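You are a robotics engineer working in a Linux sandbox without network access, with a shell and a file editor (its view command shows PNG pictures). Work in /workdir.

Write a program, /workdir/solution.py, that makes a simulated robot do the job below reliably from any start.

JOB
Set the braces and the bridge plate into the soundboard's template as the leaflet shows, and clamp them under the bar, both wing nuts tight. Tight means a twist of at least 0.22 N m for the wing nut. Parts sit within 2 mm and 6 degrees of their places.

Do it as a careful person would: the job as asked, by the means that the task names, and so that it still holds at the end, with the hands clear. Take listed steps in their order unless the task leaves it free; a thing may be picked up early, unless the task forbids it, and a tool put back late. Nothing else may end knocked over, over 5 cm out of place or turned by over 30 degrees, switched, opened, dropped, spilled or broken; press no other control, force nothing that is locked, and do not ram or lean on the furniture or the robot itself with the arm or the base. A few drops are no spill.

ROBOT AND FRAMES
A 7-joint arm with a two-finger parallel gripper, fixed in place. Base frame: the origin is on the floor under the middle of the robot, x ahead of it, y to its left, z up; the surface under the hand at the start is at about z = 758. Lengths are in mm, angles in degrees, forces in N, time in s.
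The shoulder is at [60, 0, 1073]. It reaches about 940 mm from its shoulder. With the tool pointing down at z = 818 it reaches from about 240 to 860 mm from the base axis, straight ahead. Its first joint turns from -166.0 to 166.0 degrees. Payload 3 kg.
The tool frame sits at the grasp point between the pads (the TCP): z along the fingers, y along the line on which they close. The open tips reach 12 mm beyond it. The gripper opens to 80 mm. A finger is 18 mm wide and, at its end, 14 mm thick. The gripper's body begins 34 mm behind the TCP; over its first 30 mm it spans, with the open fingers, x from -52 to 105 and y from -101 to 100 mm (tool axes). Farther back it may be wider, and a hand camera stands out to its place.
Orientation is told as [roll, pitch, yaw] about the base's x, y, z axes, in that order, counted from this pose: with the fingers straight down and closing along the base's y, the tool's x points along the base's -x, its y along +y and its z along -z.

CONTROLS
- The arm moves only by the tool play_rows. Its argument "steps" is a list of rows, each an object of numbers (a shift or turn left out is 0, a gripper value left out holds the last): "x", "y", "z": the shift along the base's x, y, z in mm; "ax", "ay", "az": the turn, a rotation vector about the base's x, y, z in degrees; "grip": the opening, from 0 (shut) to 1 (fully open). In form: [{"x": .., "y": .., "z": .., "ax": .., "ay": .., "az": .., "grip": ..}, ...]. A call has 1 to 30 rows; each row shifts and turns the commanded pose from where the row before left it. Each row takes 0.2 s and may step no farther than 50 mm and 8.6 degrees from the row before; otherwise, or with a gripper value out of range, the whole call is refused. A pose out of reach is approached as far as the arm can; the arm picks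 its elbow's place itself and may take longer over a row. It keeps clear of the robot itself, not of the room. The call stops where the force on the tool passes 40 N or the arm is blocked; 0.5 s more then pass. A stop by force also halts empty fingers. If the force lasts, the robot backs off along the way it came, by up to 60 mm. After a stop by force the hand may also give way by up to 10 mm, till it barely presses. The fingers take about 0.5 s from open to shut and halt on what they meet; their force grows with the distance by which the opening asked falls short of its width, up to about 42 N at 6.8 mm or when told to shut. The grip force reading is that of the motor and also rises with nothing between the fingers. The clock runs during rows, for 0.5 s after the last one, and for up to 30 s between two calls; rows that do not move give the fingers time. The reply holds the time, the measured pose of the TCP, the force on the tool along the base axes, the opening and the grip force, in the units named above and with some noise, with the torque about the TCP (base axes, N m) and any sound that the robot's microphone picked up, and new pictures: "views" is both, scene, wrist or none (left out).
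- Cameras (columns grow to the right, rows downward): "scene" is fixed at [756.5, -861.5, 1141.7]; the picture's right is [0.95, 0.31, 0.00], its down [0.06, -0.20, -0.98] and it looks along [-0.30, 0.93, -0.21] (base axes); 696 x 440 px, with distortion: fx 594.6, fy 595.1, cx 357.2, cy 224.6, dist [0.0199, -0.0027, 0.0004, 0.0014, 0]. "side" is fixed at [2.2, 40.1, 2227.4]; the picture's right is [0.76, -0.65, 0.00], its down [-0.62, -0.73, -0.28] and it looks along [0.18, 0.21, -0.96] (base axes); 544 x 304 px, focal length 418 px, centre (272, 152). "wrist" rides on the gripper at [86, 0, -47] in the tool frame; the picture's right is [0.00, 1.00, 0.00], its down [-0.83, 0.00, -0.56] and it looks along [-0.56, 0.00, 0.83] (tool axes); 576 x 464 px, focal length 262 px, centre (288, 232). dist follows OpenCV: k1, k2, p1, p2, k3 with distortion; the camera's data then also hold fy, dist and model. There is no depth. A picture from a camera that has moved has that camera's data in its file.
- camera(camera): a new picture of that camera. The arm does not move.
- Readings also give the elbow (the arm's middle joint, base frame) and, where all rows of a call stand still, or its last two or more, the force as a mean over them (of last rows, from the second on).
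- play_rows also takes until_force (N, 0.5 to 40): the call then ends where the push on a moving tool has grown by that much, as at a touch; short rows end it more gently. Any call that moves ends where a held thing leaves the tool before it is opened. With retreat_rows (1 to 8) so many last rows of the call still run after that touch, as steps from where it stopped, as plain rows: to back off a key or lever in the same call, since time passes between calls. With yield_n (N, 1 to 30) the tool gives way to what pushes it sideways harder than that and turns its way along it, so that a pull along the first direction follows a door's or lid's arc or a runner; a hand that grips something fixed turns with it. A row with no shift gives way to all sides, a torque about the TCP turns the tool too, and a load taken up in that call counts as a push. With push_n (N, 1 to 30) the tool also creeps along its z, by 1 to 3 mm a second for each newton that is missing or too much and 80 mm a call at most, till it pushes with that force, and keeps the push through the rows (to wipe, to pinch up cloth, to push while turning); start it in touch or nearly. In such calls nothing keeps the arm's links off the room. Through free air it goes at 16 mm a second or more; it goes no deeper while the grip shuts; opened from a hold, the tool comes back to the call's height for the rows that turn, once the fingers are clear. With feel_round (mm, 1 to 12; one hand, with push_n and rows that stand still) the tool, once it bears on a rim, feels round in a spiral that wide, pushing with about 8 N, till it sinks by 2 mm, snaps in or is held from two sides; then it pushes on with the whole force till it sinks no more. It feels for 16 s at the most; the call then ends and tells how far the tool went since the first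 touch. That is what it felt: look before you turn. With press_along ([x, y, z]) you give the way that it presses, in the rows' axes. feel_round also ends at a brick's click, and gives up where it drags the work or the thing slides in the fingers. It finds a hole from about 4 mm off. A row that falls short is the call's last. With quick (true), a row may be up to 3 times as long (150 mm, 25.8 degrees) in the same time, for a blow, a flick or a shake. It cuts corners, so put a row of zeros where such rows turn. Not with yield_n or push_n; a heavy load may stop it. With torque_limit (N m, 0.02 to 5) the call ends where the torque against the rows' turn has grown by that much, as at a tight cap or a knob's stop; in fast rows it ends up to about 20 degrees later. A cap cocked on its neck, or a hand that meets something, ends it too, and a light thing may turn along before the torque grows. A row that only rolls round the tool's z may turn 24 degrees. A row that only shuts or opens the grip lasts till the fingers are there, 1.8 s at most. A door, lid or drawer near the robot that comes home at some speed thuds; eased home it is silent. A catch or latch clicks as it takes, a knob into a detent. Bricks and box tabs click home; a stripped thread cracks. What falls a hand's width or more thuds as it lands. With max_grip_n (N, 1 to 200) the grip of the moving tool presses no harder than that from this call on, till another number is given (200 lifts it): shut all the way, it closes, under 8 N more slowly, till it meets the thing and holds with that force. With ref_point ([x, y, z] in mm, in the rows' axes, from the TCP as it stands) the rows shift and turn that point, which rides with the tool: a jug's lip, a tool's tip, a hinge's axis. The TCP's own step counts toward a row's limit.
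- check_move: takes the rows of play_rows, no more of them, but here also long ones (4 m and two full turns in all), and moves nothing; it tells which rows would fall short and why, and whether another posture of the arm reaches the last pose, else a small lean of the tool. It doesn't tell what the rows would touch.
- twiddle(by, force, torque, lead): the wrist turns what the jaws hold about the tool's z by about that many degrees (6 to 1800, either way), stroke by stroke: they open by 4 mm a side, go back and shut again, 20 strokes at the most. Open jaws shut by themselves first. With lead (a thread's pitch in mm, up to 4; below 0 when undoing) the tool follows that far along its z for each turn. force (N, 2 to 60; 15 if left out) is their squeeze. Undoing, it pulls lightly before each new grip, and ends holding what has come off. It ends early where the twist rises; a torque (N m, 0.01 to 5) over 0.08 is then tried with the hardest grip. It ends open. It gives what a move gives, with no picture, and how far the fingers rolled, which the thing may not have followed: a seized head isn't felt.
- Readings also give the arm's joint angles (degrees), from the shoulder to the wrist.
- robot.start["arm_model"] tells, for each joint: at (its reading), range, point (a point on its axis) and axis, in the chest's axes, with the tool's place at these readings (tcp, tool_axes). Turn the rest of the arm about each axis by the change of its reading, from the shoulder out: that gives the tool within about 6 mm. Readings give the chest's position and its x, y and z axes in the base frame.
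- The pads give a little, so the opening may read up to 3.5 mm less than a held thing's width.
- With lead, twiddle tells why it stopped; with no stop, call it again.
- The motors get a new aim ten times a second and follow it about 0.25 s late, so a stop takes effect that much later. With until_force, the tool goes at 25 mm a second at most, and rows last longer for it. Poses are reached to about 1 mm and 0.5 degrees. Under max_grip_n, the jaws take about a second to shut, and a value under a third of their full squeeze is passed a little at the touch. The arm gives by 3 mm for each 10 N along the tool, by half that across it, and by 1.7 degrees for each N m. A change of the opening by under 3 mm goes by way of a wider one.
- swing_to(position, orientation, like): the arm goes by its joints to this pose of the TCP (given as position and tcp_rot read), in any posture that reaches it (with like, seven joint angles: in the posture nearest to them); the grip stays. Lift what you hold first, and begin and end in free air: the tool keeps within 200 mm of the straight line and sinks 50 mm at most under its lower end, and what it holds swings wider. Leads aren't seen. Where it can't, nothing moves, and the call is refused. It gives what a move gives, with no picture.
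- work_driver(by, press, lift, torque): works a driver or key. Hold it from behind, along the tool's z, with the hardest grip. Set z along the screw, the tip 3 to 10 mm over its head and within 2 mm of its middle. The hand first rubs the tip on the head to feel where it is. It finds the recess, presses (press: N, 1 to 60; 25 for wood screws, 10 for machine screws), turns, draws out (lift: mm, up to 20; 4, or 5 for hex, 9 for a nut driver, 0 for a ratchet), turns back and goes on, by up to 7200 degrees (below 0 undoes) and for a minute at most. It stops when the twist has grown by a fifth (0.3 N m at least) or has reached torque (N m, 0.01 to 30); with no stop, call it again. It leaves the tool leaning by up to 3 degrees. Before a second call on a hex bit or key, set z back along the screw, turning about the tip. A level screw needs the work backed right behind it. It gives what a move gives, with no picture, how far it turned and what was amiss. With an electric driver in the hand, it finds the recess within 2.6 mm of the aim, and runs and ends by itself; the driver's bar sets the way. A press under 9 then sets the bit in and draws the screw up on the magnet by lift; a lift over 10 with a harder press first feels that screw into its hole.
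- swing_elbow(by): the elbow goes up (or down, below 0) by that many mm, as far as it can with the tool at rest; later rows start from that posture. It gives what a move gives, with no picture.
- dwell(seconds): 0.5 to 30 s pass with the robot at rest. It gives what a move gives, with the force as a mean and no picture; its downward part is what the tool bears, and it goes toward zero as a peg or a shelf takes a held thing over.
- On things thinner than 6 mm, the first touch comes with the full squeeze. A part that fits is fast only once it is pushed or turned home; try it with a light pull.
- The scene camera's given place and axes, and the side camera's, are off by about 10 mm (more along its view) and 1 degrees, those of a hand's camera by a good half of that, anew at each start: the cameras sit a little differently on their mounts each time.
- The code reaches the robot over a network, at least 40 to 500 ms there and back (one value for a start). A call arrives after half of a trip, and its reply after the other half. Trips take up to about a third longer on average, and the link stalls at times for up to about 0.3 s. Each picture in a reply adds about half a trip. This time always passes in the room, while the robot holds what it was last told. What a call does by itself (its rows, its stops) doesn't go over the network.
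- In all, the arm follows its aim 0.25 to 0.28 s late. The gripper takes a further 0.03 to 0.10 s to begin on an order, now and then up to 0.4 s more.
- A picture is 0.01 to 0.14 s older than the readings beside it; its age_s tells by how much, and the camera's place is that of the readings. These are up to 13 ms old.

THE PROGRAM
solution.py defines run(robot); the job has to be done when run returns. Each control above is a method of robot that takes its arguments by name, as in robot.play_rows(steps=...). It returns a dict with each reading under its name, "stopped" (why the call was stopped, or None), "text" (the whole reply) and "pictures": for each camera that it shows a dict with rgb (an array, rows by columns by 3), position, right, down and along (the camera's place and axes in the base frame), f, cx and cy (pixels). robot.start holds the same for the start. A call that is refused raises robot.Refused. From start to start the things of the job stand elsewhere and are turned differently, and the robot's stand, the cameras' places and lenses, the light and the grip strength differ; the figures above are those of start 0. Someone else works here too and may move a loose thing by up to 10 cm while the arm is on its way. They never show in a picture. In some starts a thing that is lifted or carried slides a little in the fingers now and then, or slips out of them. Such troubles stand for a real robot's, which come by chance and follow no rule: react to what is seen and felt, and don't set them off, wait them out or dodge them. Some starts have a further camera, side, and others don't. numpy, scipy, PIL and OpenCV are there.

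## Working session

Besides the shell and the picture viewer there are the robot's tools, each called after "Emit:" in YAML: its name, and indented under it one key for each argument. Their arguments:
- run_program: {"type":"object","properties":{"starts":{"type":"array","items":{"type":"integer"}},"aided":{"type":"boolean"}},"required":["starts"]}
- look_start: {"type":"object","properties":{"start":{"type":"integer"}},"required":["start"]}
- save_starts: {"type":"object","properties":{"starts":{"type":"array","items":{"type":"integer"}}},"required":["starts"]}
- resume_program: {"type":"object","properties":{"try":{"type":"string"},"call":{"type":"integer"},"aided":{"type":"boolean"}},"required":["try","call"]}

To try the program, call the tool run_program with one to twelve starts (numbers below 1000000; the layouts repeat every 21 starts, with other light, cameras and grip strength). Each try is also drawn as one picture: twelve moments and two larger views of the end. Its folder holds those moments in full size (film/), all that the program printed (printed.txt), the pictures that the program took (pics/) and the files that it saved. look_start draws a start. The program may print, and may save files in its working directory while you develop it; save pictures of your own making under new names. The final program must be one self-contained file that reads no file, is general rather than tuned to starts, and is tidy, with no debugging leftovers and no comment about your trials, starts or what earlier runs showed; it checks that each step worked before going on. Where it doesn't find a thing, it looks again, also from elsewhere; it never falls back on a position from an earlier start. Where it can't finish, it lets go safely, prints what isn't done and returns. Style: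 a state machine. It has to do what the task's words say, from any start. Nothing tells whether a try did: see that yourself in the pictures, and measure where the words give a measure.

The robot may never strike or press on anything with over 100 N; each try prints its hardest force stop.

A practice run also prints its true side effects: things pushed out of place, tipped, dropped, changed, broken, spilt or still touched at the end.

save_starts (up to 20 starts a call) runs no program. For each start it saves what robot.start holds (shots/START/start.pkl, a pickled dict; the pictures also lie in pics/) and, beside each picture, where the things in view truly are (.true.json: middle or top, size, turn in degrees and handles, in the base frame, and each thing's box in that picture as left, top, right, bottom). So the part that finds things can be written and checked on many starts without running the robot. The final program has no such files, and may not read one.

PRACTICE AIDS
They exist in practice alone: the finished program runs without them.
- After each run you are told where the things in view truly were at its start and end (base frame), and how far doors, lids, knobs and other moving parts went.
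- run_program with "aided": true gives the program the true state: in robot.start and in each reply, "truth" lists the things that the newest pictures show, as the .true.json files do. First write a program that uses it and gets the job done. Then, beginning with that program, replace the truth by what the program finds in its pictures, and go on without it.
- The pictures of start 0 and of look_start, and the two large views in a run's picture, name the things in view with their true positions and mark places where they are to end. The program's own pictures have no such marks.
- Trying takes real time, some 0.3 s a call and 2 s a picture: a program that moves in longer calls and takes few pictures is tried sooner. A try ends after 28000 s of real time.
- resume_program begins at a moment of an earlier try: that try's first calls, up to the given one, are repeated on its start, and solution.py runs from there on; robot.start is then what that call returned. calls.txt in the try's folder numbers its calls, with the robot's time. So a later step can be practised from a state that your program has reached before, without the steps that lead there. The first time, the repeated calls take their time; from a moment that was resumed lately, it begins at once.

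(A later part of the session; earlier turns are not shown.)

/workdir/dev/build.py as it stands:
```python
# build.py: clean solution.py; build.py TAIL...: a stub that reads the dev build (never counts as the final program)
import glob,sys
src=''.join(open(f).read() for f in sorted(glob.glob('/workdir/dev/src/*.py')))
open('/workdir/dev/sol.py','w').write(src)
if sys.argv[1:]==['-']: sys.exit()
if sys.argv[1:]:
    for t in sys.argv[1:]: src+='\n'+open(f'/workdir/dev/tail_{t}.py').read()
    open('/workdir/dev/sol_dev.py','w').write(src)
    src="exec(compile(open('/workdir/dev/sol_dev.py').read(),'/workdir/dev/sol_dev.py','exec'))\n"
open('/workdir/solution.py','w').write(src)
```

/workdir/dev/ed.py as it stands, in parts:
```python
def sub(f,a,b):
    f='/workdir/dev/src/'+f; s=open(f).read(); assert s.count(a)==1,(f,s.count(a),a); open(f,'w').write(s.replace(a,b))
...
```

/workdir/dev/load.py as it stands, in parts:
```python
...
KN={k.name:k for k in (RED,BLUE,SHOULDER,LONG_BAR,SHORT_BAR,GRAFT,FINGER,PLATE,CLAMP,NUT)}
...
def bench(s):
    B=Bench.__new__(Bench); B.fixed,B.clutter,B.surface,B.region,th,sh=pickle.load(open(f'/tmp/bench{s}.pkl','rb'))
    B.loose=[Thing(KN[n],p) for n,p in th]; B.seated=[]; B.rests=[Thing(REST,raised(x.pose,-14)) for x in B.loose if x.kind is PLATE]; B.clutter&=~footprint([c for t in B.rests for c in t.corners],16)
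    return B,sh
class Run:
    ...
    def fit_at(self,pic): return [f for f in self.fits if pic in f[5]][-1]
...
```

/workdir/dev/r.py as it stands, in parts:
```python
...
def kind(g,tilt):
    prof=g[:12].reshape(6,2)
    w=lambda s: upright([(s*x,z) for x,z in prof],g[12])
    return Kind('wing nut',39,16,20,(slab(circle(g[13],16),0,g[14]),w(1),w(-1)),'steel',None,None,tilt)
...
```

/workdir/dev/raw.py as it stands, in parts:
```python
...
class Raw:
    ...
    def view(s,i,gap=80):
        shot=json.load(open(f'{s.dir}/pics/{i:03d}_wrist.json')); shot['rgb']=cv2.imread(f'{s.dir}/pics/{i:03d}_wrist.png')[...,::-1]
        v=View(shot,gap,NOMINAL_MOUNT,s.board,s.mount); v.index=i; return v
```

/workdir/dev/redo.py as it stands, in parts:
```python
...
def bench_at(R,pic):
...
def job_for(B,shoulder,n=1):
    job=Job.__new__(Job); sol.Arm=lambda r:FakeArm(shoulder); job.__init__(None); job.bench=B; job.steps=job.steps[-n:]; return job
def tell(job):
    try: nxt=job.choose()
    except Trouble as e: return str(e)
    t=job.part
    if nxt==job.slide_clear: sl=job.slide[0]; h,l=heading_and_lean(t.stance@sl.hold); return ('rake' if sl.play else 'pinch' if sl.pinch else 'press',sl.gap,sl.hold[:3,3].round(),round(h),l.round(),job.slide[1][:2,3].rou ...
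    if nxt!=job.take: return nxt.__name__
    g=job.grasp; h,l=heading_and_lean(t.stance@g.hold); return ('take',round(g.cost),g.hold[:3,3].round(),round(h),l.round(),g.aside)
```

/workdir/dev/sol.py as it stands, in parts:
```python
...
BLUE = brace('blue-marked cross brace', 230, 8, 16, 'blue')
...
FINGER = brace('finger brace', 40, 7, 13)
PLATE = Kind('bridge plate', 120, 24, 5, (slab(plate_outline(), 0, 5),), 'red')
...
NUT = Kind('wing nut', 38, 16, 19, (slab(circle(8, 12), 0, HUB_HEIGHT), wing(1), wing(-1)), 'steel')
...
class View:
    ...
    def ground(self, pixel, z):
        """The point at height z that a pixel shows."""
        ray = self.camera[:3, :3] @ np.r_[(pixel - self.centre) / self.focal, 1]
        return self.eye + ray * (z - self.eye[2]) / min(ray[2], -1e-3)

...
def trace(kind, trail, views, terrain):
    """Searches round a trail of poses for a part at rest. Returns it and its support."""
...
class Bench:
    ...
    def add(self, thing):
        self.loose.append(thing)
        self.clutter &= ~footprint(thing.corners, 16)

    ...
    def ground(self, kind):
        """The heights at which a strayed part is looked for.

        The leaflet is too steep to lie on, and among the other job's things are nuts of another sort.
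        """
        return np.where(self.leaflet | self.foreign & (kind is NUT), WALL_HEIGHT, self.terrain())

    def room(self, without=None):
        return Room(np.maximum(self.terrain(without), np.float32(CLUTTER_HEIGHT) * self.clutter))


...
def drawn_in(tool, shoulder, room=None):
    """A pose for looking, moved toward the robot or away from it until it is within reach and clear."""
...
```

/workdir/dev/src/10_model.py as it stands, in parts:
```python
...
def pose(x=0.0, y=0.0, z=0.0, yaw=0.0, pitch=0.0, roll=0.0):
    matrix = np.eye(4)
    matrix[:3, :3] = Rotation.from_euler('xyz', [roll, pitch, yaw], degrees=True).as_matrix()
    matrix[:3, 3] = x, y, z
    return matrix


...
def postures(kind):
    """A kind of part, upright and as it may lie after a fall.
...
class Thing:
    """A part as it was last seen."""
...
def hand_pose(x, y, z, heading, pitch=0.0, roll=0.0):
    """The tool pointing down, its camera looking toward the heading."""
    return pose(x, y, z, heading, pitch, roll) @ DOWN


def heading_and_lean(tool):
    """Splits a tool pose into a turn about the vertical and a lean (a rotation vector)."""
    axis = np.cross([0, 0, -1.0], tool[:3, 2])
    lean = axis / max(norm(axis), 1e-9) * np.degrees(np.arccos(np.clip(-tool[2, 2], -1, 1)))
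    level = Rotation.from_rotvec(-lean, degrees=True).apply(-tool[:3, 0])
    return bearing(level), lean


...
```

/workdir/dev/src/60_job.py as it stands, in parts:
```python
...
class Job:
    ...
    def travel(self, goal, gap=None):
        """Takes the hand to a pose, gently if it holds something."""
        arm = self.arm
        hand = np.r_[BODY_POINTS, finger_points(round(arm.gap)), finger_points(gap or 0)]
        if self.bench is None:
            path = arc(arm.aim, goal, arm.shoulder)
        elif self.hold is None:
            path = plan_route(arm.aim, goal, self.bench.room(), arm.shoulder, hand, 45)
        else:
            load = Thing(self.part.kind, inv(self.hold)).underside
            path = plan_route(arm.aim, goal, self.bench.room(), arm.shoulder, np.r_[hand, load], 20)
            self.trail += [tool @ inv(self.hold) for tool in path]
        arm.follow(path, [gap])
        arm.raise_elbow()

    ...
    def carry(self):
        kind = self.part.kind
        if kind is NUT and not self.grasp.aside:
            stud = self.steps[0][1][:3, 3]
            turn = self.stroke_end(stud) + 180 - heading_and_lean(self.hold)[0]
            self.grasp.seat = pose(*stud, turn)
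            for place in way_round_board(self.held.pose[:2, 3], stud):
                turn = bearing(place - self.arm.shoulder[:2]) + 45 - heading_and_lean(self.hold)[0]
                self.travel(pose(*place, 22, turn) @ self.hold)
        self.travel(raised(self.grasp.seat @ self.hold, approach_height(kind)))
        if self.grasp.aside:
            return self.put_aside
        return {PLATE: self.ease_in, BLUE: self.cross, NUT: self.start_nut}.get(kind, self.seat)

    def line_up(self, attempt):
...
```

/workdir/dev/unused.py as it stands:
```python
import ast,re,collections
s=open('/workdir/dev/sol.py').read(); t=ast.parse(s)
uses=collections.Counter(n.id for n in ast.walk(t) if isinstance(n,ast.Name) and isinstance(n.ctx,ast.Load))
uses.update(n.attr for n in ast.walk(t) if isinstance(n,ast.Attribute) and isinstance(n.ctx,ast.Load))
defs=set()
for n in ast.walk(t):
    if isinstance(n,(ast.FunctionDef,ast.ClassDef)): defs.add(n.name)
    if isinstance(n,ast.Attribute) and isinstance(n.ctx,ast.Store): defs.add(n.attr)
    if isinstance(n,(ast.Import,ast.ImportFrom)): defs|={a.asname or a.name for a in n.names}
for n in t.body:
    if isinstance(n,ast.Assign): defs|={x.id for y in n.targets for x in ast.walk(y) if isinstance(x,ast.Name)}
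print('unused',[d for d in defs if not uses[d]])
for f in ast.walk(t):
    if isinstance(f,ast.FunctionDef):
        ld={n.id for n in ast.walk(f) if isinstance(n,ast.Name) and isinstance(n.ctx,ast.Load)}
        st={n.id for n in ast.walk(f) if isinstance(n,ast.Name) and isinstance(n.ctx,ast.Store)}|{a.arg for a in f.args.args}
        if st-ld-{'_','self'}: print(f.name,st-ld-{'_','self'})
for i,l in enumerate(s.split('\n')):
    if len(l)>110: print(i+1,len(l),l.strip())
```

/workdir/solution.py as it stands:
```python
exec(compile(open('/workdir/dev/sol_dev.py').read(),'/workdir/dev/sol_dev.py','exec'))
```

```bash
cd /workdir; python3 - <<'E'
import sys; sys.path.insert(0,'dev')
from ed import *
sub('60_job.py','''                self.travel(pose(*place, 22, turn) @ self.hold)
''','''                self.travel(pose(*place, 22, turn) @ self.hold)
        elif kind.toppled_from in (NUT, FINGER) and self.setbacks > 2:
            # On the direct way from one far lean to another, the wrist can run into its limits.
            level = hand_pose(*self.arm.aim[:2, 3], 80, heading_and_lean(self.arm.aim)[0])
            self.travel(drawn_in(level, self.arm.shoulder, self.bench.room()))
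''')
E
python3 dev/build.py -; python3 dev/unused.py; grep -h -B1 "passed\|over 40\|40 N" runs/070_*/log.txt | cut -c1-220 | head; grep -h -B4 "not where it was" runs/070_*/log.txt | cut -c1-220; cd dev; cat > r10.py <<'E'
from redo import *
def eul(p): return Rotation.from_matrix(p[:3,:3]).as_euler('xyz',degrees=True).round()
for name in sys.argv[1:]:
    R=Run(name); st=[s[2] for s in R.d['shots']]; B,_=bench_at(R,R.benches[0][4]); t0=time.time()
    fs=[f for f in R.fits if f[0]=='trace' and st[f[5][0]]=='search']
    fs=[f for f in fs if f[4]<0.7]+[f for f in fs if f[4]>=0.7][::5]
    for f in fs:
        if time.time()-t0>75: break
        k=KN[f[1]]; k=k.toppled_from or k; B.loose=[Thing(KN[n],p) for n,p in f[7]]; B.seated=[]
        th,s=trace(k,f[6],[R.view(i) for i in f[5]],B.ground(k))
        print(name[-3:],f[5][0],f[1][:8]+f[1][-2:],f[3][:3,3].round(),eul(f[3]),round(f[4],2),'=>',postures(k).index(th.kind),th.pose[:3,3].round(),eul(th.pose),round(s,2),'EDGE'*bool(th.on_edge),flush=True)
        if th.on_edge and s>0.45:
            B.loose.append(th); job=job_for(B,R.d['shoulder'],14); job.steps=[x for x in job.steps if x[0] is k]; job.candidates=lambda:[th]; print('    ',tell(job))
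E
(timeout 130 python3 r10.py 069_start379 > /tmp/a.txt 2>&1 & timeout 130 python3 r10.py 069_start380 > /tmp/b.txt 2>&1; wait); cat /tmp/a.txt /tmp/b.txt
```

```text
unused ['__init__']
   play slide_clear/press {'push_n': 7, 'press_along': [0, 0, -1]}  [-0.24  0.37  0.1   0.2  -0.   -0.1 ] F [1.13 2.12 6.6 ] T [0.06, 0.02, -0.02] gap 0.0
   play slide_clear/press {'push_n': 7, 'press_along': [0, 0, -1]} in row 4: the force on the tool passed its limit at 40 N (the readings are from af [ 3.52 -0.78 -0.3  -0.2   0.1  -0.  ] F [-0.   -0.99  1.5 ] T [-0.03, 
--
   play slide_clear/press {'push_n': 7, 'press_along': [0, 0, -1]}  [ 0.07  0.07  0.   -0.    0.1   0.  ] F [-0.44 -1.88  6.63] T [-0.02, 0.06, 0.01] gap 0.0
   play slide_clear/press {'push_n': 7, 'press_along': [0, 0, -1]} in row 3: the force on the tool passed its limit at 40 N (the readings are from af [-10.26   2.16   0.3    0.1    0.    -0.  ] F [-0.85  0.28  0.7 ] T [0
--
   play slide_clear/press {'push_n': 7, 'press_along': [0, 0, -1]}  [-0.98 -0.95 -0.1  -0.1  -0.    0.1 ] F [-0.35 -2.19  7.7 ] T [0.07, 0.03, 0.01] gap 0.0
   play slide_clear/press {'push_n': 7, 'press_along': [0, 0, -1]} in row 2: the force on the tool passed its limit at 40 N (the readings are from af [ -5.78 -11.38   0.    -0.1    0.1    0.  ] F [0.92 1.34 0.2 ] T [0.01
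choose blue-marked cross brace t 948.7 pic 125
   part [ 63.79 155.69   0.35] 0 grasp None slide (0.0, 0.0, array([0., 0.]), array([ 6.6 , 13.47])) cpu 26
slide_clear blue-marked cross brace t 948.7 pic 125
   fit slide_clear/hover blue-marked  [-0.62 -0.17  0.    0.   -0.    0.03] 0.13 pics [125]
  TROUBLE the blue-marked cross brace is not where it was
--
choose blue-marked cross brace t 1029.8 pic 137
   part [ 63.8  155.88   0.  ] 0 grasp None slide (0.0, 0.0, array([0., 0.]), array([22.6 , 10.68])) cpu 3
slide_clear blue-marked cross brace t 1029.8 pic 137
   fit slide_clear/hover blue-marked  [-0.71 -1.98  0.    0.    0.    0.08] 0.06 pics [137]
  TROUBLE the blue-marked cross brace is not where it was
379 56 blue-marce [-1. 23. 32.] [ -1.  -5. -44.] 0.42 => 0 [ 1. 25. 27.] [  0.  -2. -42.] 0.93 
379 96 short tor~ [-73. -29.  33.] [ 11.  -6. -81.] 0.27 => 0 [-77. -27.  30.] [ 32.  -3. -85.] 0.83 
379 110 short toar [ 7. 11. 35.] [  0.  -1. -45.] 0.22 => 0 [ 7. 11. 35.] [  0.  -1. -45.] 0.22 
379 124 short toar [-78. -27.  30.] [14.  4. 95.] 0.18 => 0 [-77. -26.  30.] [-31.   4.  95.] 0.75 
379 138 short toar [-34.  40.  33.] [ -2.   7. -45.] 0.19 => 0 [-31. 100.  23.] [-57.  -1. -22.] 0.21 EDGE
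379 186 long tonar [-98.   6.  20.] [ -1.   1. -75.] 0.47 => 0 [-75. -43.  31.] [ 30.  -3. -84.] 0.48 
379 201 long tonar [-98.   5.  20.] [ -1.   0. -75.] 0.48 => 0 [-98.   5.  20.] [ -1.   0. -75.] 0.48 
379 215 long tonar [-98.   5.  20.] [ -0.   1. -75.] 0.46 => 0 [-98.   5.  20.] [ -0.   1. -75.] 0.46 
379 219 clamp baar [-11. -28.  35.] [ 1. -0. -1.] 0.65 => 0 [-11. -28.  35.] [ 1. -0. -1.] 0.65 
379 14 bridge pte [22. 61. 24.] [  0.  -0. -78.] 0.89 => 0 [22. 61. 24.] [  0.  -0. -78.] 0.89 
379 70 blue-marce [ 1. 25. 27.] [ -0.  -2. -42.] 0.92 => 0 [ 1. 25. 27.] [ -0.  -2. -42.] 0.92 
379 168 finger bce [-30. -93.  20.] [ -0.   0. 135.] 0.92 => 0 [-30. -93.  20.] [ -0.   0. 135.] 0.92 
379 205 wide shoce [-350.  -53.   -0.] [ -0.  -0. -91.] 0.94 => 0 [-350.  -53.   -0.] [ -0.  -0. -91.] 0.94 
380 82 finger bce [198.  27.  17.] [-2.  0. 37.] 0.66 => 0 [198.  27.  17.] [-2.  0. 37.] 0.66 
380 97 finger bce [194.  -4.  37.] [ 1.  0. 81.] 0.24 => 0 [194.  -4.  37.] [ 1.  0. 81.] 0.24 
380 163 clamp baar [   4. -190.   -1.] [0. 0. 5.] 0.69 => 0 [   4. -190.   -1.] [0. 0. 5.] 0.69 
380 170 wing nutut [-185.   36.   18.] [   4.   -7. -121.] 0.16 => 0 [-185.   36.   18.] [   4.   -7. -121.] 0.16 
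380 184 wing nut~~ [-326.   40.    0.] [  -1.    1. -150.] 0.47 => 3 [-326.   40.    0.] [  -1.    1. -150.] 0.47 
380 189 wing nut~~ [-320.  -40.   -0.] [  2.  -0. -88.] 0.55 => 3 [-320.  -40.   -0.] [  2.  -0. -88.] 0.55 
380 193 wing nut~~ [-181.  -38.   20.] [ -8. -15.  49.] 0.54 => 3 [-181.  -38.   20.] [ -8. -15.  49.] 0.54 
380 205 wing nutut [-137.  -25.   29.] [-13. -34.  44.] 0.66 => 0 [-137.  -25.   29.] [-13. -34.  44.] 0.66 
380 222 wing nutut [-137.  -25.   29.] [-19. -34.  47.] 0.7 => 0 [-137.  -25.   29.] [-19. -34.  47.] 0.7 
380 253 wing nutut [585. -80.   2.] [ 1.  4. 29.] 0.41 => 3 [598. -11.   2.] [  0.   2. -12.] 0.03 
380 268 wing nutut [584. -30.   1.] [ 4.  3. 37.] 0.38 => 0 [ 587.   -6. 2000.] [ 0.  0. 80.] 0.0 
380 272 wing nutut [584. -31.   2.] [1. 4. 0.] 0.37 => 0 [ 567.  -32. 1998.] [ -0. -31.  -5.] 0.0 
380 276 wing nutut [584. -31.   2.] [2. 4. 1.] 0.39 => 2 [595. -11.  -2.] [-1.  2. -8.] 0.02 
380 280 wing nut~~ [211.  -1.  53.] [ -4.  -3. -96.] 0.3 => 2 [211.  -1.  53.] [ -4.  -3. -96.] 0.3 
380 316 wing nut~~ [-142.  -28.   19.] [-10.  -2. -57.] 0.17 => 4 [-142.  -28.   19.] [-10.  -2. -57.] 0.17 
380 330 wing nut~~ [-142.  -25.   22.] [ -2.   6. -51.] 0.23 => 4 [-142.  -25.   22.] [ -2.   6. -51.] 0.23 
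380 14 bridge pte [-35.  14.  24.] [ -0.  -0. -86.] 0.9 => 0 [-35.  14.  24.] [ -0.  -0. -86.] 0.9 
380 49 blue-marce [-118.   48.   24.] [ 0.  0. 15.] 0.93 => 0 [-118.   48.   24.] [ 0.  0. 15.] 0.93 
```

```bash
cd /workdir/dev; (timeout 50 python3 dry.py 300 306 > /tmp/a.txt 2>&1 & timeout 50 python3 - > /tmp/b.txt 2>&1 <<'E'
from redo import *
R=Run('068_start357')
for pics,bp in (([14,15,16],14),([60,61,62],60)):
    B,_=bench_at(R,bp); B.loose=[t for t in B.loose if t.kind is not PLATE]
    th,s=trace(PLATE,R.fit_at(bp)[6],[R.view(i) for i in pics],B.ground(PLATE)); B.add(th)
    print(round(s,2),th.on_edge,tell(job_for(B,R.d['shoulder'],14)),flush=True)
R=Run('069_start377'); B,_=bench_at(R,67); B.loose=[t for t in B.loose if t.kind is not BLUE]; f=R.fit_at(83); B.add(Thing(KN[f[1]],f[3]))
t=time.time(); print(tell(job_for(B,R.d['shoulder'],12)),round(time.time()-t))
E
wait); cat /tmp/a.txt /tmp/b.txt | cut -c1-220; cd ..; python3 dev/build.py; python3 dev/unused.py; cp solution.py dev/clean_ctx15.py; md5sum solution.py; wc -l solution.py; grep -n "open(\|pickle\|truth" solution.py
```

```text
300 12 
301 21 cost 44 aside long t@[-486.0, 5.0],58
302 12 
0.96 True ('press', 0, array([-1., -7., 25.]), 107, array([ 0., -0.,  0.]), array([-9., 29.]))
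0.93 True ('press', 0, array([ 0.,  2., 27.]), 104, array([0., 0., 0.]), array([  7., -29.]))
unused ['__init__']
620c0d368b062d6a705797e5ad926f4c  solution.py
2352 solution.py
2044:    def reopen(self):
```

Emit:
run_program:
  starts: [383,384,385,386,387,388,389,390,391,392]

```text
start 383: the program ran to its end; ended at 1129 s after 560 calls; force stops 0; side effects: none; picture: runs/071_start383/film.png
truly, at the start (base frame, mm): red-marked cross brace middle [702.0, 397.0, 748.0], turned -7.0 degrees; blue-marked cross brace middle [515.0, 440.0, 748.0], turned 0.0 degrees; wide shoulder brace middle [394.0, 480.0, 748.0], turned -5.0 degrees; long tone bar middle [390.0, 534.0, 748.0], turned 13.0 degrees; short tone bar middle [668.0, -264.0, 748.0], turned 140.0 degrees; finger brace middle [540.0, -362.0, 746.0], turned -109.0 degrees; finger brace middle [473.0, -375.0, 746.0], turned 95.0 degrees; finger brace middle [426.0, -382.0, 746.0], turned -61.0 degrees; finger brace middle [550.0, -216.0, 746.0], turned -95.0 degrees; flat neck graft middle [398.0, -276.0, 744.0], turned -43.0 degrees; bridge plate middle [481.0, -253.0, 756.0], turned 3.0 degrees; clamp bar middle [348.0, 0.0, 749.0], turned 85.0 degrees; wing nut middle [572.0, -158.0, 750.0], turned 81.0 degrees; wing nut middle [308.0, -283.0, 750.0], turned 118.0 degrees
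truly, at the end (base frame, mm): red-marked cross brace middle [503.0, 123.0, 768.0], turned -45.0 degrees; blue-marked cross brace middle [546.0, 123.0, 768.0], turned -135.0 degrees; wide shoulder brace middle [525.0, -6.0, 768.0], turned 0.0 degrees; long tone bar middle [531.0, 219.0, 768.0], turned -165.0 degrees; short tone bar middle [511.0, 250.0, 768.0], turned -162.0 degrees; finger brace middle [617.0, 151.0, 767.0], turned -45.0 degrees; finger brace middle [432.0, 151.0, 767.0], turned -135.0 degrees; finger brace middle [460.0, 123.0, 767.0], turned 45.0 degrees; finger brace middle [589.0, 123.0, 767.0], turned -45.0 degrees; flat neck graft middle [525.0, -33.0, 765.0], turned 0.0 degrees; bridge plate middle [526.0, 168.0, 763.0], turned -90.0 degrees; clamp bar middle [524.0, 119.0, 785.0], turned 90.0 degrees; wing nut middle [525.0, 322.0, 804.0], turned 128.0 degrees; wing nut middle [525.0, -82.0, 804.0], turned -92.0 degrees; leaflet middle [838.0, 82.0, 873.0], turned -92.0 degrees
take: the arm was stopped (row 1 (row 1: joint 4 at its end (1 is at the shoulder); short by 18.0 mm and 0.0 degrees))

start 384: the program ran to its end; ended at 862 s after 496 calls; force stops 0; side effects: none; picture: runs/071_start384/film.png
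truly, at the start (base frame, mm): red-marked cross brace middle [670.0, -154.0, 748.0], turned -43.0 degrees; blue-marked cross brace middle [682.0, -102.0, 748.0], turned 137.0 degrees; wide shoulder brace middle [734.0, -107.0, 748.0], turned -47.0 degrees; long tone bar middle [717.0, 30.0, 748.0], turned -178.0 degrees; short tone bar middle [126.0, -457.0, 748.0], turned -90.0 degrees; finger brace middle [254.0, -277.0, 746.0], turned -74.0 degrees; finger brace middle [160.0, -372.0, 746.0], turned 91.0 degrees; finger brace middle [138.0, -559.0, 746.0], turned -153.0 degrees; finger brace middle [1.0, -626.0, 746.0], turned -90.0 degrees; flat neck graft middle [181.0, -627.0, 744.0], turned -160.0 degrees; bridge plate middle [297.0, -708.0, 756.0], turned -19.0 degrees; clamp bar middle [430.0, -106.0, 749.0], turned 40.0 degrees; wing nut middle [286.0, -572.0, 750.0], turned 61.0 degrees; wing nut middle [233.0, -670.0, 750.0], turned -171.0 degrees
truly, at the end (base frame, mm): red-marked cross brace middle [444.0, -339.0, 768.0], turned -90.0 degrees; blue-marked cross brace middle [474.0, -369.0, 768.0], turned -180.0 degrees; wide shoulder brace middle [367.0, -446.0, 768.0], turned -45.0 degrees; long tone bar middle [530.0, -292.0, 768.0], turned 150.0 degrees; short tone bar middle [538.0, -256.0, 768.0], turned -27.0 degrees; finger brace middle [412.0, -310.0, 767.0], turned 1.0 degrees; finger brace middle [504.0, -401.0, 767.0], turned 90.0 degrees; finger brace middle [544.0, -400.0, 767.0], turned -90.0 degrees; finger brace middle [412.0, -270.0, 767.0], turned 1.0 degrees; flat neck graft middle [349.0, -465.0, 765.0], turned 135.0 degrees; bridge plate middle [490.0, -323.0, 763.0], turned -135.0 degrees; clamp bar middle [456.0, -357.0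, 785.0], turned 45.0 degrees; wing nut middle [313.0, -500.0, 804.0], turned -12.0 degrees; wing nut middle [599.0, -214.0, 804.0], turned -108.0 degrees; leaflet middle [698.0, -495.0, 873.0], turned -134.0 degrees

start 385: the program ran to its end; ended at 1195 s after 628 calls; force stops 1, the hardest at 40 N; side effects: none; picture: runs/071_start385/film.png
truly, at the start (base frame, mm): red-marked cross brace middle [293.0, 635.0, 748.0], turned -121.0 degrees; blue-marked cross brace middle [276.0, 766.0, 748.0], turned 64.0 degrees; wide shoulder brace middle [89.0, 657.0, 748.0], turned -51.0 degrees; long tone bar middle [189.0, 836.0, 748.0], turned 23.0 degrees; short tone bar middle [435.0, 207.0, 748.0], turned 138.0 degrees; finger brace middle [780.0, 38.0, 746.0], turned 125.0 degrees; finger brace middle [648.0, 17.0, 746.0], turned -135.0 degrees; finger brace middle [715.0, 206.0, 746.0], turned 7.0 degrees; finger brace middle [621.0, 92.0, 746.0], turned 74.0 degrees; flat neck graft middle [739.0, 135.0, 744.0], turned 42.0 degrees; bridge plate middle [775.0, 283.0, 756.0], turned 52.0 degrees; clamp bar middle [382.0, 325.0, 749.0], turned -45.0 degrees; wing nut middle [823.0, 309.0, 750.0], turned -35.0 degrees; wing nut middle [672.0, 275.0, 750.0], turned 68.0 degrees
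truly, at the end (base frame, mm): red-marked cross brace middle [481.0, 444.0, 768.0], turned 0.0 degrees; blue-marked cross brace middle [511.0, 474.0, 768.0], turned -90.0 degrees; wide shoulder brace middle [587.0, 367.0, 768.0], turned -135.0 degrees; long tone bar middle [433.0, 529.0, 768.0], turned 60.0 degrees; short tone bar middle [397.0, 539.0, 768.0], turned 63.0 degrees; finger brace middle [543.0, 503.0, 767.0], turned 180.0 degrees; finger brace middle [542.0, 543.0, 767.0], turned -180.0 degrees; finger brace middle [452.0, 412.0, 767.0], turned 90.0 degrees; finger brace middle [411.0, 413.0, 767.0], turned 90.0 degrees; flat neck graft middle [606.0, 348.0, 765.0], turned 45.0 degrees; bridge plate middle [464.0, 490.0, 763.0], turned -45.0 degrees; clamp bar middle [499.0, 457.0, 785.0], turned -45.0 degrees; wing nut middle [641.0, 313.0, 804.0], turned 124.0 degrees; wing nut middle [356.0, 599.0, 804.0], turned 88.0 degrees; leaflet middle [721.0, 652.0, 873.0], turned -53.0 degrees
carry: the arm was stopped (stopped in row 5: the force on the tool passed its limit at 40 N (the readings are from after the stop); the commanded pose is now the measured one)

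start 386: the program ran to its end; ended at 1492 s after 663 calls; force stops 0; side effects: none; picture: runs/071_start386/film.png
truly, at the start (base frame, mm): red-marked cross brace middle [172.0, 613.0, 748.0], turned -140.0 degrees; blue-marked cross brace middle [135.0, 646.0, 748.0], turned 39.0 degrees; wide shoulder brace middle [158.0, 801.0, 748.0], turned -164.0 degrees; long tone bar middle [20.0, 741.0, 748.0], turned 102.0 degrees; short tone bar middle [564.0, 168.0, 748.0], turned 135.0 degrees; finger brace middle [698.0, 172.0, 746.0], turned -79.0 degrees; finger brace middle [714.0, 383.0, 746.0], turned -115.0 degrees; finger brace middle [656.0, 92.0, 746.0], turned -23.0 degrees; finger brace middle [524.0, 103.0, 746.0], turned -152.0 degrees; flat neck graft middle [581.0, 42.0, 744.0], turned 20.0 degrees; bridge plate middle [609.0, 260.0, 756.0], turned 34.0 degrees; clamp bar middle [233.0, 322.0, 749.0], turned -44.0 degrees; wing nut middle [786.0, 240.0, 750.0], turned 26.0 degrees; wing nut middle [418.0, 139.0, 750.0], turned 124.0 degrees
truly, at the end (base frame, mm): red-marked cross brace middle [340.0, 443.0, 768.0], turned 0.0 degrees; blue-marked cross brace middle [370.0, 473.0, 768.0], turned -90.0 degrees; wide shoulder brace middle [446.0, 367.0, 768.0], turned 45.0 degrees; long tone bar middle [293.0, 530.0, 768.0], turned 60.0 degrees; short tone bar middle [256.0, 538.0, 768.0], turned 63.0 degrees; finger brace middle [401.0, 543.0, 767.0], turned 0.0 degrees; finger brace middle [270.0, 412.0, 767.0], turned -90.0 degrees; finger brace middle [309.0, 413.0, 767.0], turned 90.0 degrees; finger brace middle [400.0, 503.0, 767.0], turned -180.0 degrees; flat neck graft middle [465.0, 347.0, 765.0],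 turned 45.0 degrees; bridge plate middle [323.0, 490.0, 763.0], turned -45.0 degrees; clamp bar middle [358.0, 456.0, 785.0], turned -45.0 degrees; wing nut middle [500.0, 313.0, 804.0], turned 135.0 degrees; wing nut middle [214.0, 599.0, 804.0], turned 164.0 degrees; leaflet middle [574.0, 655.0, 873.0], turned -55.0 degrees
carry: the part has left the hand
carry: the part has left the hand
seat: the clamp bar does not go into its place

start 387: the program ran to its end; ended at 1079 s after 576 calls; force stops 0; side effects: none; picture: runs/071_start387/film.png
truly, at the start (base frame, mm): red-marked cross brace middle [183.0, 468.0, 748.0], turned -130.0 degrees; blue-marked cross brace middle [145.0, 488.0, 748.0], turned 47.0 degrees; wide shoulder brace middle [167.0, 582.0, 748.0], turned 46.0 degrees; long tone bar middle [36.0, 514.0, 748.0], turned 38.0 degrees; short tone bar middle [621.0, 82.0, 748.0], turned 54.0 degrees; finger brace middle [525.0, 62.0, 746.0], turned -178.0 degrees; finger brace middle [708.0, 324.0, 746.0], turned 6.0 degrees; finger brace middle [625.0, 175.0, 746.0], turned 26.0 degrees; finger brace middle [579.0, -84.0, 746.0], turned 137.0 degrees; flat neck graft middle [732.0, 14.0, 744.0], turned -131.0 degrees; bridge plate middle [752.0, 161.0, 756.0], turned 55.0 degrees; clamp bar middle [325.0, 158.0, 749.0], turned -42.0 degrees; wing nut middle [784.0, -49.0, 750.0], turned 158.0 degrees; wing nut middle [621.0, -132.0, 750.0], turned -61.0 degrees; bridge plate rest middle [752.0, 161.0, 747.0], turned -35.0 degrees
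truly, at the end (base frame, mm): red-marked cross brace middle [411.0, 302.0, 768.0], turned 0.0 degrees; blue-marked cross brace middle [441.0, 331.0, 768.0], turned -90.0 degrees; wide shoulder brace middle [517.0, 225.0, 768.0], turned -135.0 degrees; long tone bar middle [362.0, 388.0, 768.0], turned 60.0 degrees; short tone bar middle [326.0, 397.0, 768.0], turned 63.0 degrees; finger brace middle [472.0, 362.0, 767.0], turned -180.0 degrees; finger brace middle [341.0, 270.0, 767.0], turned 91.0 degrees; finger brace middle [380.0, 271.0, 767.0], turned 90.0 degrees; finger brace middle [472.0, 402.0, 767.0], turned -180.0 degrees; flat neck graft middle [536.0, 207.0, 765.0], turned -135.0 degrees; bridge plate middle [393.0, 348.0, 763.0], turned -45.0 degrees; clamp bar middle [427.0, 315.0, 785.0], turned -45.0 degrees; wing nut middle [285.0, 457.0, 804.0], turned -30.0 degrees; wing nut middle [571.0, 172.0, 804.0], turned -62.0 degrees
take: the wide shoulder brace is not between the fingers

start 388: the program ran to its end; ended at 938 s after 518 calls; force stops 0; side effects: none; picture: runs/071_start388/film.png
truly, at the start (base frame, mm): red-marked cross brace middle [219.0, 539.0, 748.0], turned 42.0 degrees; blue-marked cross brace middle [115.0, 646.0, 748.0], turned 42.0 degrees; wide shoulder brace middle [217.0, 650.0, 748.0], turned 68.0 degrees; long tone bar middle [63.0, 720.0, 748.0], turned 176.0 degrees; short tone bar middle [853.0, 304.0, 748.0], turned 159.0 degrees; finger brace middle [530.0, 113.0, 746.0], turned -26.0 degrees; finger brace middle [818.0, 250.0, 746.0], turned 124.0 degrees; finger brace middle [631.0, 69.0, 746.0], turned 46.0 degrees; finger brace middle [683.0, 134.0, 746.0], turned 2.0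 degrees; flat neck graft middle [729.0, -34.0, 744.0], turned 158.0 degrees; bridge plate middle [692.0, 208.0, 756.0], turned 52.0 degrees; clamp bar middle [319.0, 235.0, 749.0], turned -44.0 degrees; wing nut middle [570.0, 63.0, 750.0], turned -43.0 degrees; wing nut middle [619.0, 167.0, 750.0], turned 41.0 degrees; leaflet middle [626.0, 572.0, 873.0], turned -44.0 degrees
truly, at the end (base frame, mm): red-marked cross brace middle [410.0, 373.0, 768.0], turned 0.0 degrees; blue-marked cross brace middle [440.0, 403.0, 768.0], turned -90.0 degrees; wide shoulder brace middle [517.0, 296.0, 768.0], turned 45.0 degrees; long tone bar middle [363.0, 459.0, 768.0], turned 60.0 degrees; short tone bar middle [326.0, 467.0, 768.0], turned 63.0 degrees; finger brace middle [341.0, 342.0, 767.0], turned 90.0 degrees; finger brace middle [381.0, 342.0, 767.0], turned 90.0 degrees; finger brace middle [471.0, 433.0, 767.0], turned 0.0 degrees; finger brace middle [472.0, 472.0, 767.0], turned 0.0 degrees; flat neck graft middle [536.0, 277.0, 765.0], turned -135.0 degrees; bridge plate middle [394.0, 420.0, 763.0], turned -45.0 degrees; clamp bar middle [428.0, 386.0, 785.0], turned -45.0 degrees; wing nut middle [285.0, 528.0, 804.0], turned 103.0 degrees; wing nut middle [571.0, 243.0, 804.0], turned 98.0 degrees; leaflet middle [626.0, 572.0, 873.0], turned -44.0 degrees

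start 389: the program ran to its end; ended at 1120 s after 522 calls; force stops 1, the hardest at 40 N; side effects: none; picture: runs/071_start389/film.png
truly, at the start (base frame, mm): red-marked cross brace middle [654.0, 464.0, 748.0], turned -178.0 degrees; blue-marked cross brace middle [686.0, 405.0, 748.0], turned -12.0 degrees; wide shoulder brace middle [511.0, 329.0, 748.0], turned 19.0 degrees; long tone bar middle [511.0, 553.0, 748.0], turned -11.0 degrees; short tone bar middle [538.0, -235.0, 748.0], turned -40.0 degrees; finger brace middle [548.0, -345.0, 746.0], turned -98.0 degrees; finger brace middle [423.0, -303.0, 746.0], turned 69.0 degrees; finger brace middle [802.0, -131.0, 746.0], turned 68.0 degrees; finger brace middle [490.0, -313.0, 746.0], turned 166.0 degrees; flat neck graft middle [467.0, -364.0, 744.0], turned -8.0 degrees; bridge plate middle [690.0, -265.0, 756.0], turned 0.0 degrees; clamp bar middle [427.0, 57.0, 749.0], turned -91.0 degrees; wing nut middle [829.0, -279.0, 750.0], turned -143.0 degrees; wing nut middle [459.0, -230.0, 750.0], turned 104.0 degrees
truly, at the end (base frame, mm): red-marked cross brace middle [604.0, 73.0, 768.0], turned -45.0 degrees; blue-marked cross brace middle [646.0, 73.0, 768.0], turned -135.0 degrees; wide shoulder brace middle [625.0, -56.0, 768.0], turned 0.0 degrees; long tone bar middle [631.0, 168.0, 768.0], turned 15.0 degrees; short tone bar middle [611.0, 200.0, 768.0], turned 18.0 degrees; finger brace middle [718.0, 101.0, 767.0], turned -45.0 degrees; finger brace middle [533.0, 101.0, 767.0], turned 45.0 degrees; finger brace middle [561.0, 72.0, 767.0], turned 45.0 degrees; finger brace middle [690.0, 73.0, 767.0], turned 135.0 degrees; flat neck graft middle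 [625.0, -83.0, 765.0], turned 0.0 degrees; bridge plate middle [625.0, 118.0, 763.0], turned -90.0 degrees; clamp bar middle [626.0, 70.0, 785.0], turned -90.0 degrees; wing nut middle [625.0, -132.0, 804.0], turned -123.0 degrees; wing nut middle [625.0, 272.0, 804.0], turned -100.0 degrees; leaflet middle [932.0, 116.0, 873.0], turned -90.0 degrees

start 390: the program ran to its end; ended at 985 s after 538 calls; force stops 0; side effects: none; picture: runs/071_start390/film.png
truly, at the start (base frame, mm): red-marked cross brace middle [132.0, 551.0, 748.0], turned 41.0 degrees; blue-marked cross brace middle [177.0, 662.0, 748.0], turned 45.0 degrees; wide shoulder brace middle [10.0, 609.0, 748.0], turned -94.0 degrees; long tone bar middle [127.0, 777.0, 748.0], turned 101.0 degrees; short tone bar middle [529.0, 153.0, 748.0], turned 42.0 degrees; finger brace middle [454.0, 82.0, 746.0], turned 52.0 degrees; finger brace middle [735.0, 225.0, 746.0], turned 94.0 degrees; finger brace middle [538.0, 20.0, 746.0], turned -157.0 degrees; finger brace middle [781.0, 114.0, 746.0], turned 130.0 degrees; flat neck graft middle [545.0, 106.0, 744.0], turned 28.0 degrees; bridge plate middle [639.0, 214.0, 756.0], turned 50.0 degrees; clamp bar middle [279.0, 263.0, 749.0], turned -46.0 degrees; wing nut middle [575.0, -24.0, 750.0], turned -93.0 degrees; wing nut middle [696.0, 305.0, 750.0], turned 45.0 degrees; tone knob middle [697.0, -95.0, 749.0], turned -45.0 degrees; bridge plate rest middle [639.0, 214.0, 747.0], turned -40.0 degrees
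truly, at the end (base frame, mm): red-marked cross brace middle [375.0, 408.0, 768.0], turned 0.0 degrees; blue-marked cross brace middle [405.0, 438.0, 768.0], turned -90.0 degrees; wide shoulder brace middle [481.0, 331.0, 768.0], turned -135.0 degrees; long tone bar middle [328.0, 494.0, 768.0], turned 60.0 degrees; short tone bar middle [291.0, 503.0, 768.0], turned 63.0 degrees; finger brace middle [305.0, 377.0, 767.0], turned 90.0 degrees; finger brace middle [437.0, 468.0, 767.0], turned 180.0 degrees; finger brace middle [345.0, 377.0, 767.0], turned -89.0 degrees; finger brace middle [436.0, 508.0, 767.0], turned -180.0 degrees; flat neck graft middle [500.0, 313.0, 765.0], turned 45.0 degrees; bridge plate middle [358.0, 455.0, 763.0], turned -45.0 degrees; clamp bar middle [392.0, 420.0, 785.0], turned -45.0 degrees; wing nut middle [535.0, 278.0, 804.0], turned -53.0 degrees; wing nut middle [250.0, 564.0, 804.0], turned 109.0 degrees; leaflet middle [657.0, 570.0, 873.0], turned -44.0 degrees

start 391: the program ran to its end; ended at 1072 s after 552 calls; force stops 0; side effects: none; picture: runs/071_start391/film.png
truly, at the start (base frame, mm): red-marked cross brace middle [236.0, 618.0, 748.0], turned 43.0 degrees; blue-marked cross brace middle [195.0, 649.0, 748.0], turned 45.0 degrees; wide shoulder brace middle [138.0, 672.0, 748.0], turned 47.0 degrees; long tone bar middle [85.0, 780.0, 748.0], turned -169.0 degrees; short tone bar middle [562.0, 44.0, 748.0], turned 126.0 degrees; finger brace middle [621.0, 271.0, 746.0], turned -75.0 degrees; finger brace middle [787.0, 417.0, 746.0], turned -116.0 degrees; finger brace middle [793.0, 162.0, 746.0], turned 109.0 degrees; finger brace middle [633.0, 170.0, 746.0], turned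 -51.0 degrees; flat neck graft middle [631.0, 81.0, 744.0], turned 170.0 degrees; bridge plate middle [691.0, 290.0, 756.0], turned 51.0 degrees; clamp bar middle [287.0, 345.0, 749.0], turned -45.0 degrees; wing nut middle [739.0, 96.0, 750.0], turned -55.0 degrees; wing nut middle [479.0, 142.0, 750.0], turned 65.0 degrees
truly, at the end (base frame, mm): red-marked cross brace middle [410.0, 443.0, 768.0], turned 0.0 degrees; blue-marked cross brace middle [441.0, 473.0, 768.0], turned -90.0 degrees; wide shoulder brace middle [517.0, 367.0, 768.0], turned -135.0 degrees; long tone bar middle [362.0, 530.0, 768.0], turned 60.0 degrees; short tone bar middle [326.0, 538.0, 768.0], turned -117.0 degrees; finger brace middle [380.0, 412.0, 767.0], turned -90.0 degrees; finger brace middle [341.0, 412.0, 767.0], turned -90.0 degrees; finger brace middle [472.0, 503.0, 767.0], turned 180.0 degrees; finger brace middle [471.0, 544.0, 767.0], turned 0.0 degrees; flat neck graft middle [536.0, 347.0, 765.0], turned -135.0 degrees; bridge plate middle [393.0, 490.0, 763.0], turned -45.0 degrees; clamp bar middle [428.0, 455.0, 785.0], turned -45.0 degrees; wing nut middle [285.0, 599.0, 804.0], turned -21.0 degrees; wing nut middle [571.0, 313.0, 804.0], turned 114.0 degrees; leaflet middle [620.0, 674.0, 873.0], turned -48.0 degrees
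carry: the part has left the hand

start 392: the program ran to its end; ended at 1291 s after 660 calls; force stops 0; side effects: none; picture: runs/071_start392/film.png
truly, at the start (base frame, mm): red-marked cross brace middle [219.0, 713.0, 748.0], turned 48.0 degrees; blue-marked cross brace middle [195.0, 733.0, 748.0], turned 46.0 degrees; wide shoulder brace middle [46.0, 768.0, 748.0], turned 14.0 degrees; long tone bar middle [270.0, 714.0, 748.0], turned 42.0 degrees; short tone bar middle [472.0, 200.0, 748.0], turned -53.0 degrees; finger brace middle [557.0, 283.0, 746.0], turned -150.0 degrees; finger brace middle [678.0, 108.0, 746.0], turned 130.0 degrees; finger brace middle [804.0, 255.0, 746.0], turned 112.0 degrees; finger brace middle [597.0, 284.0, 746.0], turned 43.0 degrees; flat neck graft middle [766.0, 386.0, 744.0], turned 112.0 degrees; bridge plate middle [693.0, 298.0, 756.0], turned 17.0 degrees; clamp bar middle [250.0, 429.0, 749.0], turned -47.0 degrees; wing nut middle [645.0, 387.0, 750.0], turned 14.0 degrees; wing nut middle [763.0, 170.0, 750.0], turned 91.0 degrees
truly, at the end (base frame, mm): red-marked cross brace middle [410.0, 514.0, 768.0], turned 0.0 degrees; blue-marked cross brace middle [440.0, 544.0, 768.0], turned -90.0 degrees; wide shoulder brace middle [517.0, 438.0, 768.0], turned -135.0 degrees; long tone bar middle [363.0, 600.0, 768.0], turned 60.0 degrees; short tone bar middle [326.0, 609.0, 768.0], turned -117.0 degrees; finger brace middle [472.0, 614.0, 767.0], turned 180.0 degrees; finger brace middle [340.0, 483.0, 767.0], turned -90.0 degrees; finger brace middle [381.0, 483.0, 767.0], turned 90.0 degrees; finger brace middle [471.0, 574.0, 767.0], turned 0.0 degrees; flat neck graft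 middle [536.0, 419.0, 765.0], turned 45.0 degrees; bridge plate middle [393.0, 561.0, 763.0], turned -45.0 degrees; clamp bar middle [428.0, 527.0, 785.0], turned -45.0 degrees; wing nut middle [571.0, 384.0, 804.0], turned -16.0 degrees; wing nut middle [285.0, 670.0, 804.0], turned 160.0 degrees
cross: the notches of the cross braces do not mesh
take: the finger brace is not where it was
```

```bash
cd /workdir && md5sum solution.py dev/clean_ctx15.py && wc -l solution.py && python -c "import ast;ast.parse(open('solution.py').read());print('ok')" && grep -nE "open\(|imwrite|\.save\(|pickle|truth|np\.load" solution.py | head; cat dev/endcheck.py | head -60; ls; ls -d tries/* 2>/dev/null | tail -12
```

```text
620c0d368b062d6a705797e5ad926f4c  solution.py
620c0d368b062d6a705797e5ad926f4c  dev/clean_ctx15.py
2352 solution.py
ok
2044:    def reopen(self):
# end truth (red blue shoulder long short f f f f graft plate clamp nut nut) against the seats
from sol import *
import sys
for line in sys.stdin:
    s,rest=line.split(':'); v=np.array([list(map(float,p.split()+['0']))[:3] for p in rest.split(',')])
    a,b=v[12,:2],v[13,:2]; mid=(a+b)/2; ax=(a-b)*np.sign((a-b)@(v[9,:2]-mid)); B=pose(*mid,0,bearing(ax)); out=[]
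    for k,(x,y,yaw) in zip([RED,BLUE,SHOULDER,LONG_BAR,SHORT_BAR,*[FINGER]*4,GRAFT,PLATE,CLAMP],v):
        p=inv(B)@pose(x,y,0,yaw)
        seat=min((q for kk,q in [*SLOTS,(CLAMP,CLAMP_SEAT)] if kk is k),key=lambda q:norm((q-p)[:2,3]))
        want={RED:45,BLUE:-45,PLATE:0}.get(k); d=bearing(p[:3,0])
        out.append((norm((seat-p)[:2,3]),abs(wrap(d-want)) if want is not None else abs(wrap(2*(d-bearing(seat[:3,0]))))/2,k.name))
    print(s,'worst %.1f mm (%s), %.1f deg'%(max(out)[0],max(out)[2],max(o[1] for o in out)))
dev
pics
runs
shots
solution.py
start0
```

```bash
cd /workdir && cat <<'EOF' | sed 's/: /:/' | python dev/endcheck.py
383: 503 123 -45,546 123 -135,525 -6 0,531 219 -165,511 250 -162,617 151 -45,432 151 -135,460 123 45,589 123 -45,525 -33 0,526 168 -90,524 119 90,525 322 128,525 -82 -92
384: 444 -339 -90,474 -369 -180,367 -446 -45,530 -292 150,538 -256 -27,412 -310 1,504 -401 90,544 -400 -90,412 -270 1,349 -465 135,490 -323 -135,456 -357 45,313 -500 -12,599 -214 -108
385: 481 444 0,511 474 -90,587 367 -135,433 529 60,397 539 63,543 503 180,542 543 -180,452 412 90,411 413 90,606 348 45,464 490 -45,499 457 -45,641 313 124,356 599 88
386: 340 443 0,370 473 -90,446 367 45,293 530 60,256 538 63,401 543 0,270 412 -90,309 413 90,400 503 -180,465 347 45,323 490 -45,358 456 -45,500 313 135,214 599 164
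387: 411 302 0,441 331 -90,517 225 -135,362 388 60,326 397 63,472 362 -180,341 270 91,380 271 90,472 402 -180,536 207 -135,393 348 -45,427 315 -45,285 457 -30,571 172 -62
388: 410 373 0,440 403 -90,517 296 45,363 459 60,326 467 63,341 342 90,381 342 90,471 433 0,472 472 0,536 277 -135,394 420 -45,428 386 -45,285 528 103,571 243 98
389: 604 73 -45,646 73 -135,625 -56 0,631 168 15,611 200 18,718 101 -45,533 101 45,561 72 45,690 73 135,625 -83 0,625 118 -90,626 70 -90,625 -132 -123,625 272 -100
390: 375 408 0,405 438 -90,481 331 -135,328 494 60,291 503 63,305 377 90,437 468 180,345 377 -89,436 508 -180,500 313 45,358 455 -45,392 420 -45,535 278 -53,250 564 109
391: 410 443 0,441 473 -90,517 367 -135,362 530 60,326 538 -117,380 412 -90,341 412 -90,472 503 180,471 544 0,536 347 -135,393 490 -45,428 455 -45,285 599 -21,571 313 114
392: 410 514 0,440 544 -90,517 438 -135,363 600 60,326 609 -117,472 614 180,340 483 -90,381 483 90,471 574 0,536 419 45,393 561 -45,428 527 -45,571 384 -16,285 670 160
EOF
```

```text
383 worst 1.4 mm (clamp bar), 0.0 deg
384 worst 1.3 mm (flat neck graft), 1.0 deg
385 worst 1.1 mm (clamp bar), 0.1 deg
386 worst 1.2 mm (long tone bar), 0.0 deg
387 worst 1.1 mm (clamp bar), 0.9 deg
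388 worst 0.9 mm (finger brace), 0.1 deg
389 worst 1.0 mm (clamp bar), 0.0 deg
390 worst 1.1 mm (clamp bar), 1.1 deg
391 worst 1.1 mm (finger brace), 0.0 deg
392 worst 1.1 mm (bridge plate), 0.0 deg
```

```bash
cd /workdir && ls runs | tail -14; d=$(ls -d runs/*071* | head -20); echo "$d"; for x in $d; do ls $x | head -20; break; done
```

```text
069_start381
069_start382
070_start381
070_start382
071_start383
071_start384
071_start385
071_start386
071_start387
071_start388
071_start389
071_start390
071_start391
071_start392
runs/071_start383
runs/071_start384
runs/071_start385
runs/071_start386
runs/071_start387
runs/071_start388
runs/071_start389
runs/071_start390
runs/071_start391
runs/071_start392
calls.txt
film
film.png
pics
printed.txt
solution.py
```

```bash
cd /workdir && for s in 383 384 385 386 387 388 389 390 391 392; do echo "== $s"; cat runs/071_start$s/printed.txt | cut -c1-220; done
```

```text
== 383
take: the arm was stopped (row 1 (row 1: joint 4 at its end (1 is at the shoulder); short by 18.0 mm and 0.0 degrees))
== 384
== 385
carry: the arm was stopped (stopped in row 5: the force on the tool passed its limit at 40 N (the readings are from after the stop); the commanded pose is now the measured one)
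== 386
carry: the part has left the hand
carry: the part has left the hand
seat: the clamp bar does not go into its place
== 387
take: the wide shoulder brace is not between the fingers
== 388
== 389
== 390
== 391
carry: the part has left the hand
== 392
cross: the notches of the cross braces do not mesh
take: the finger brace is not where it was
```

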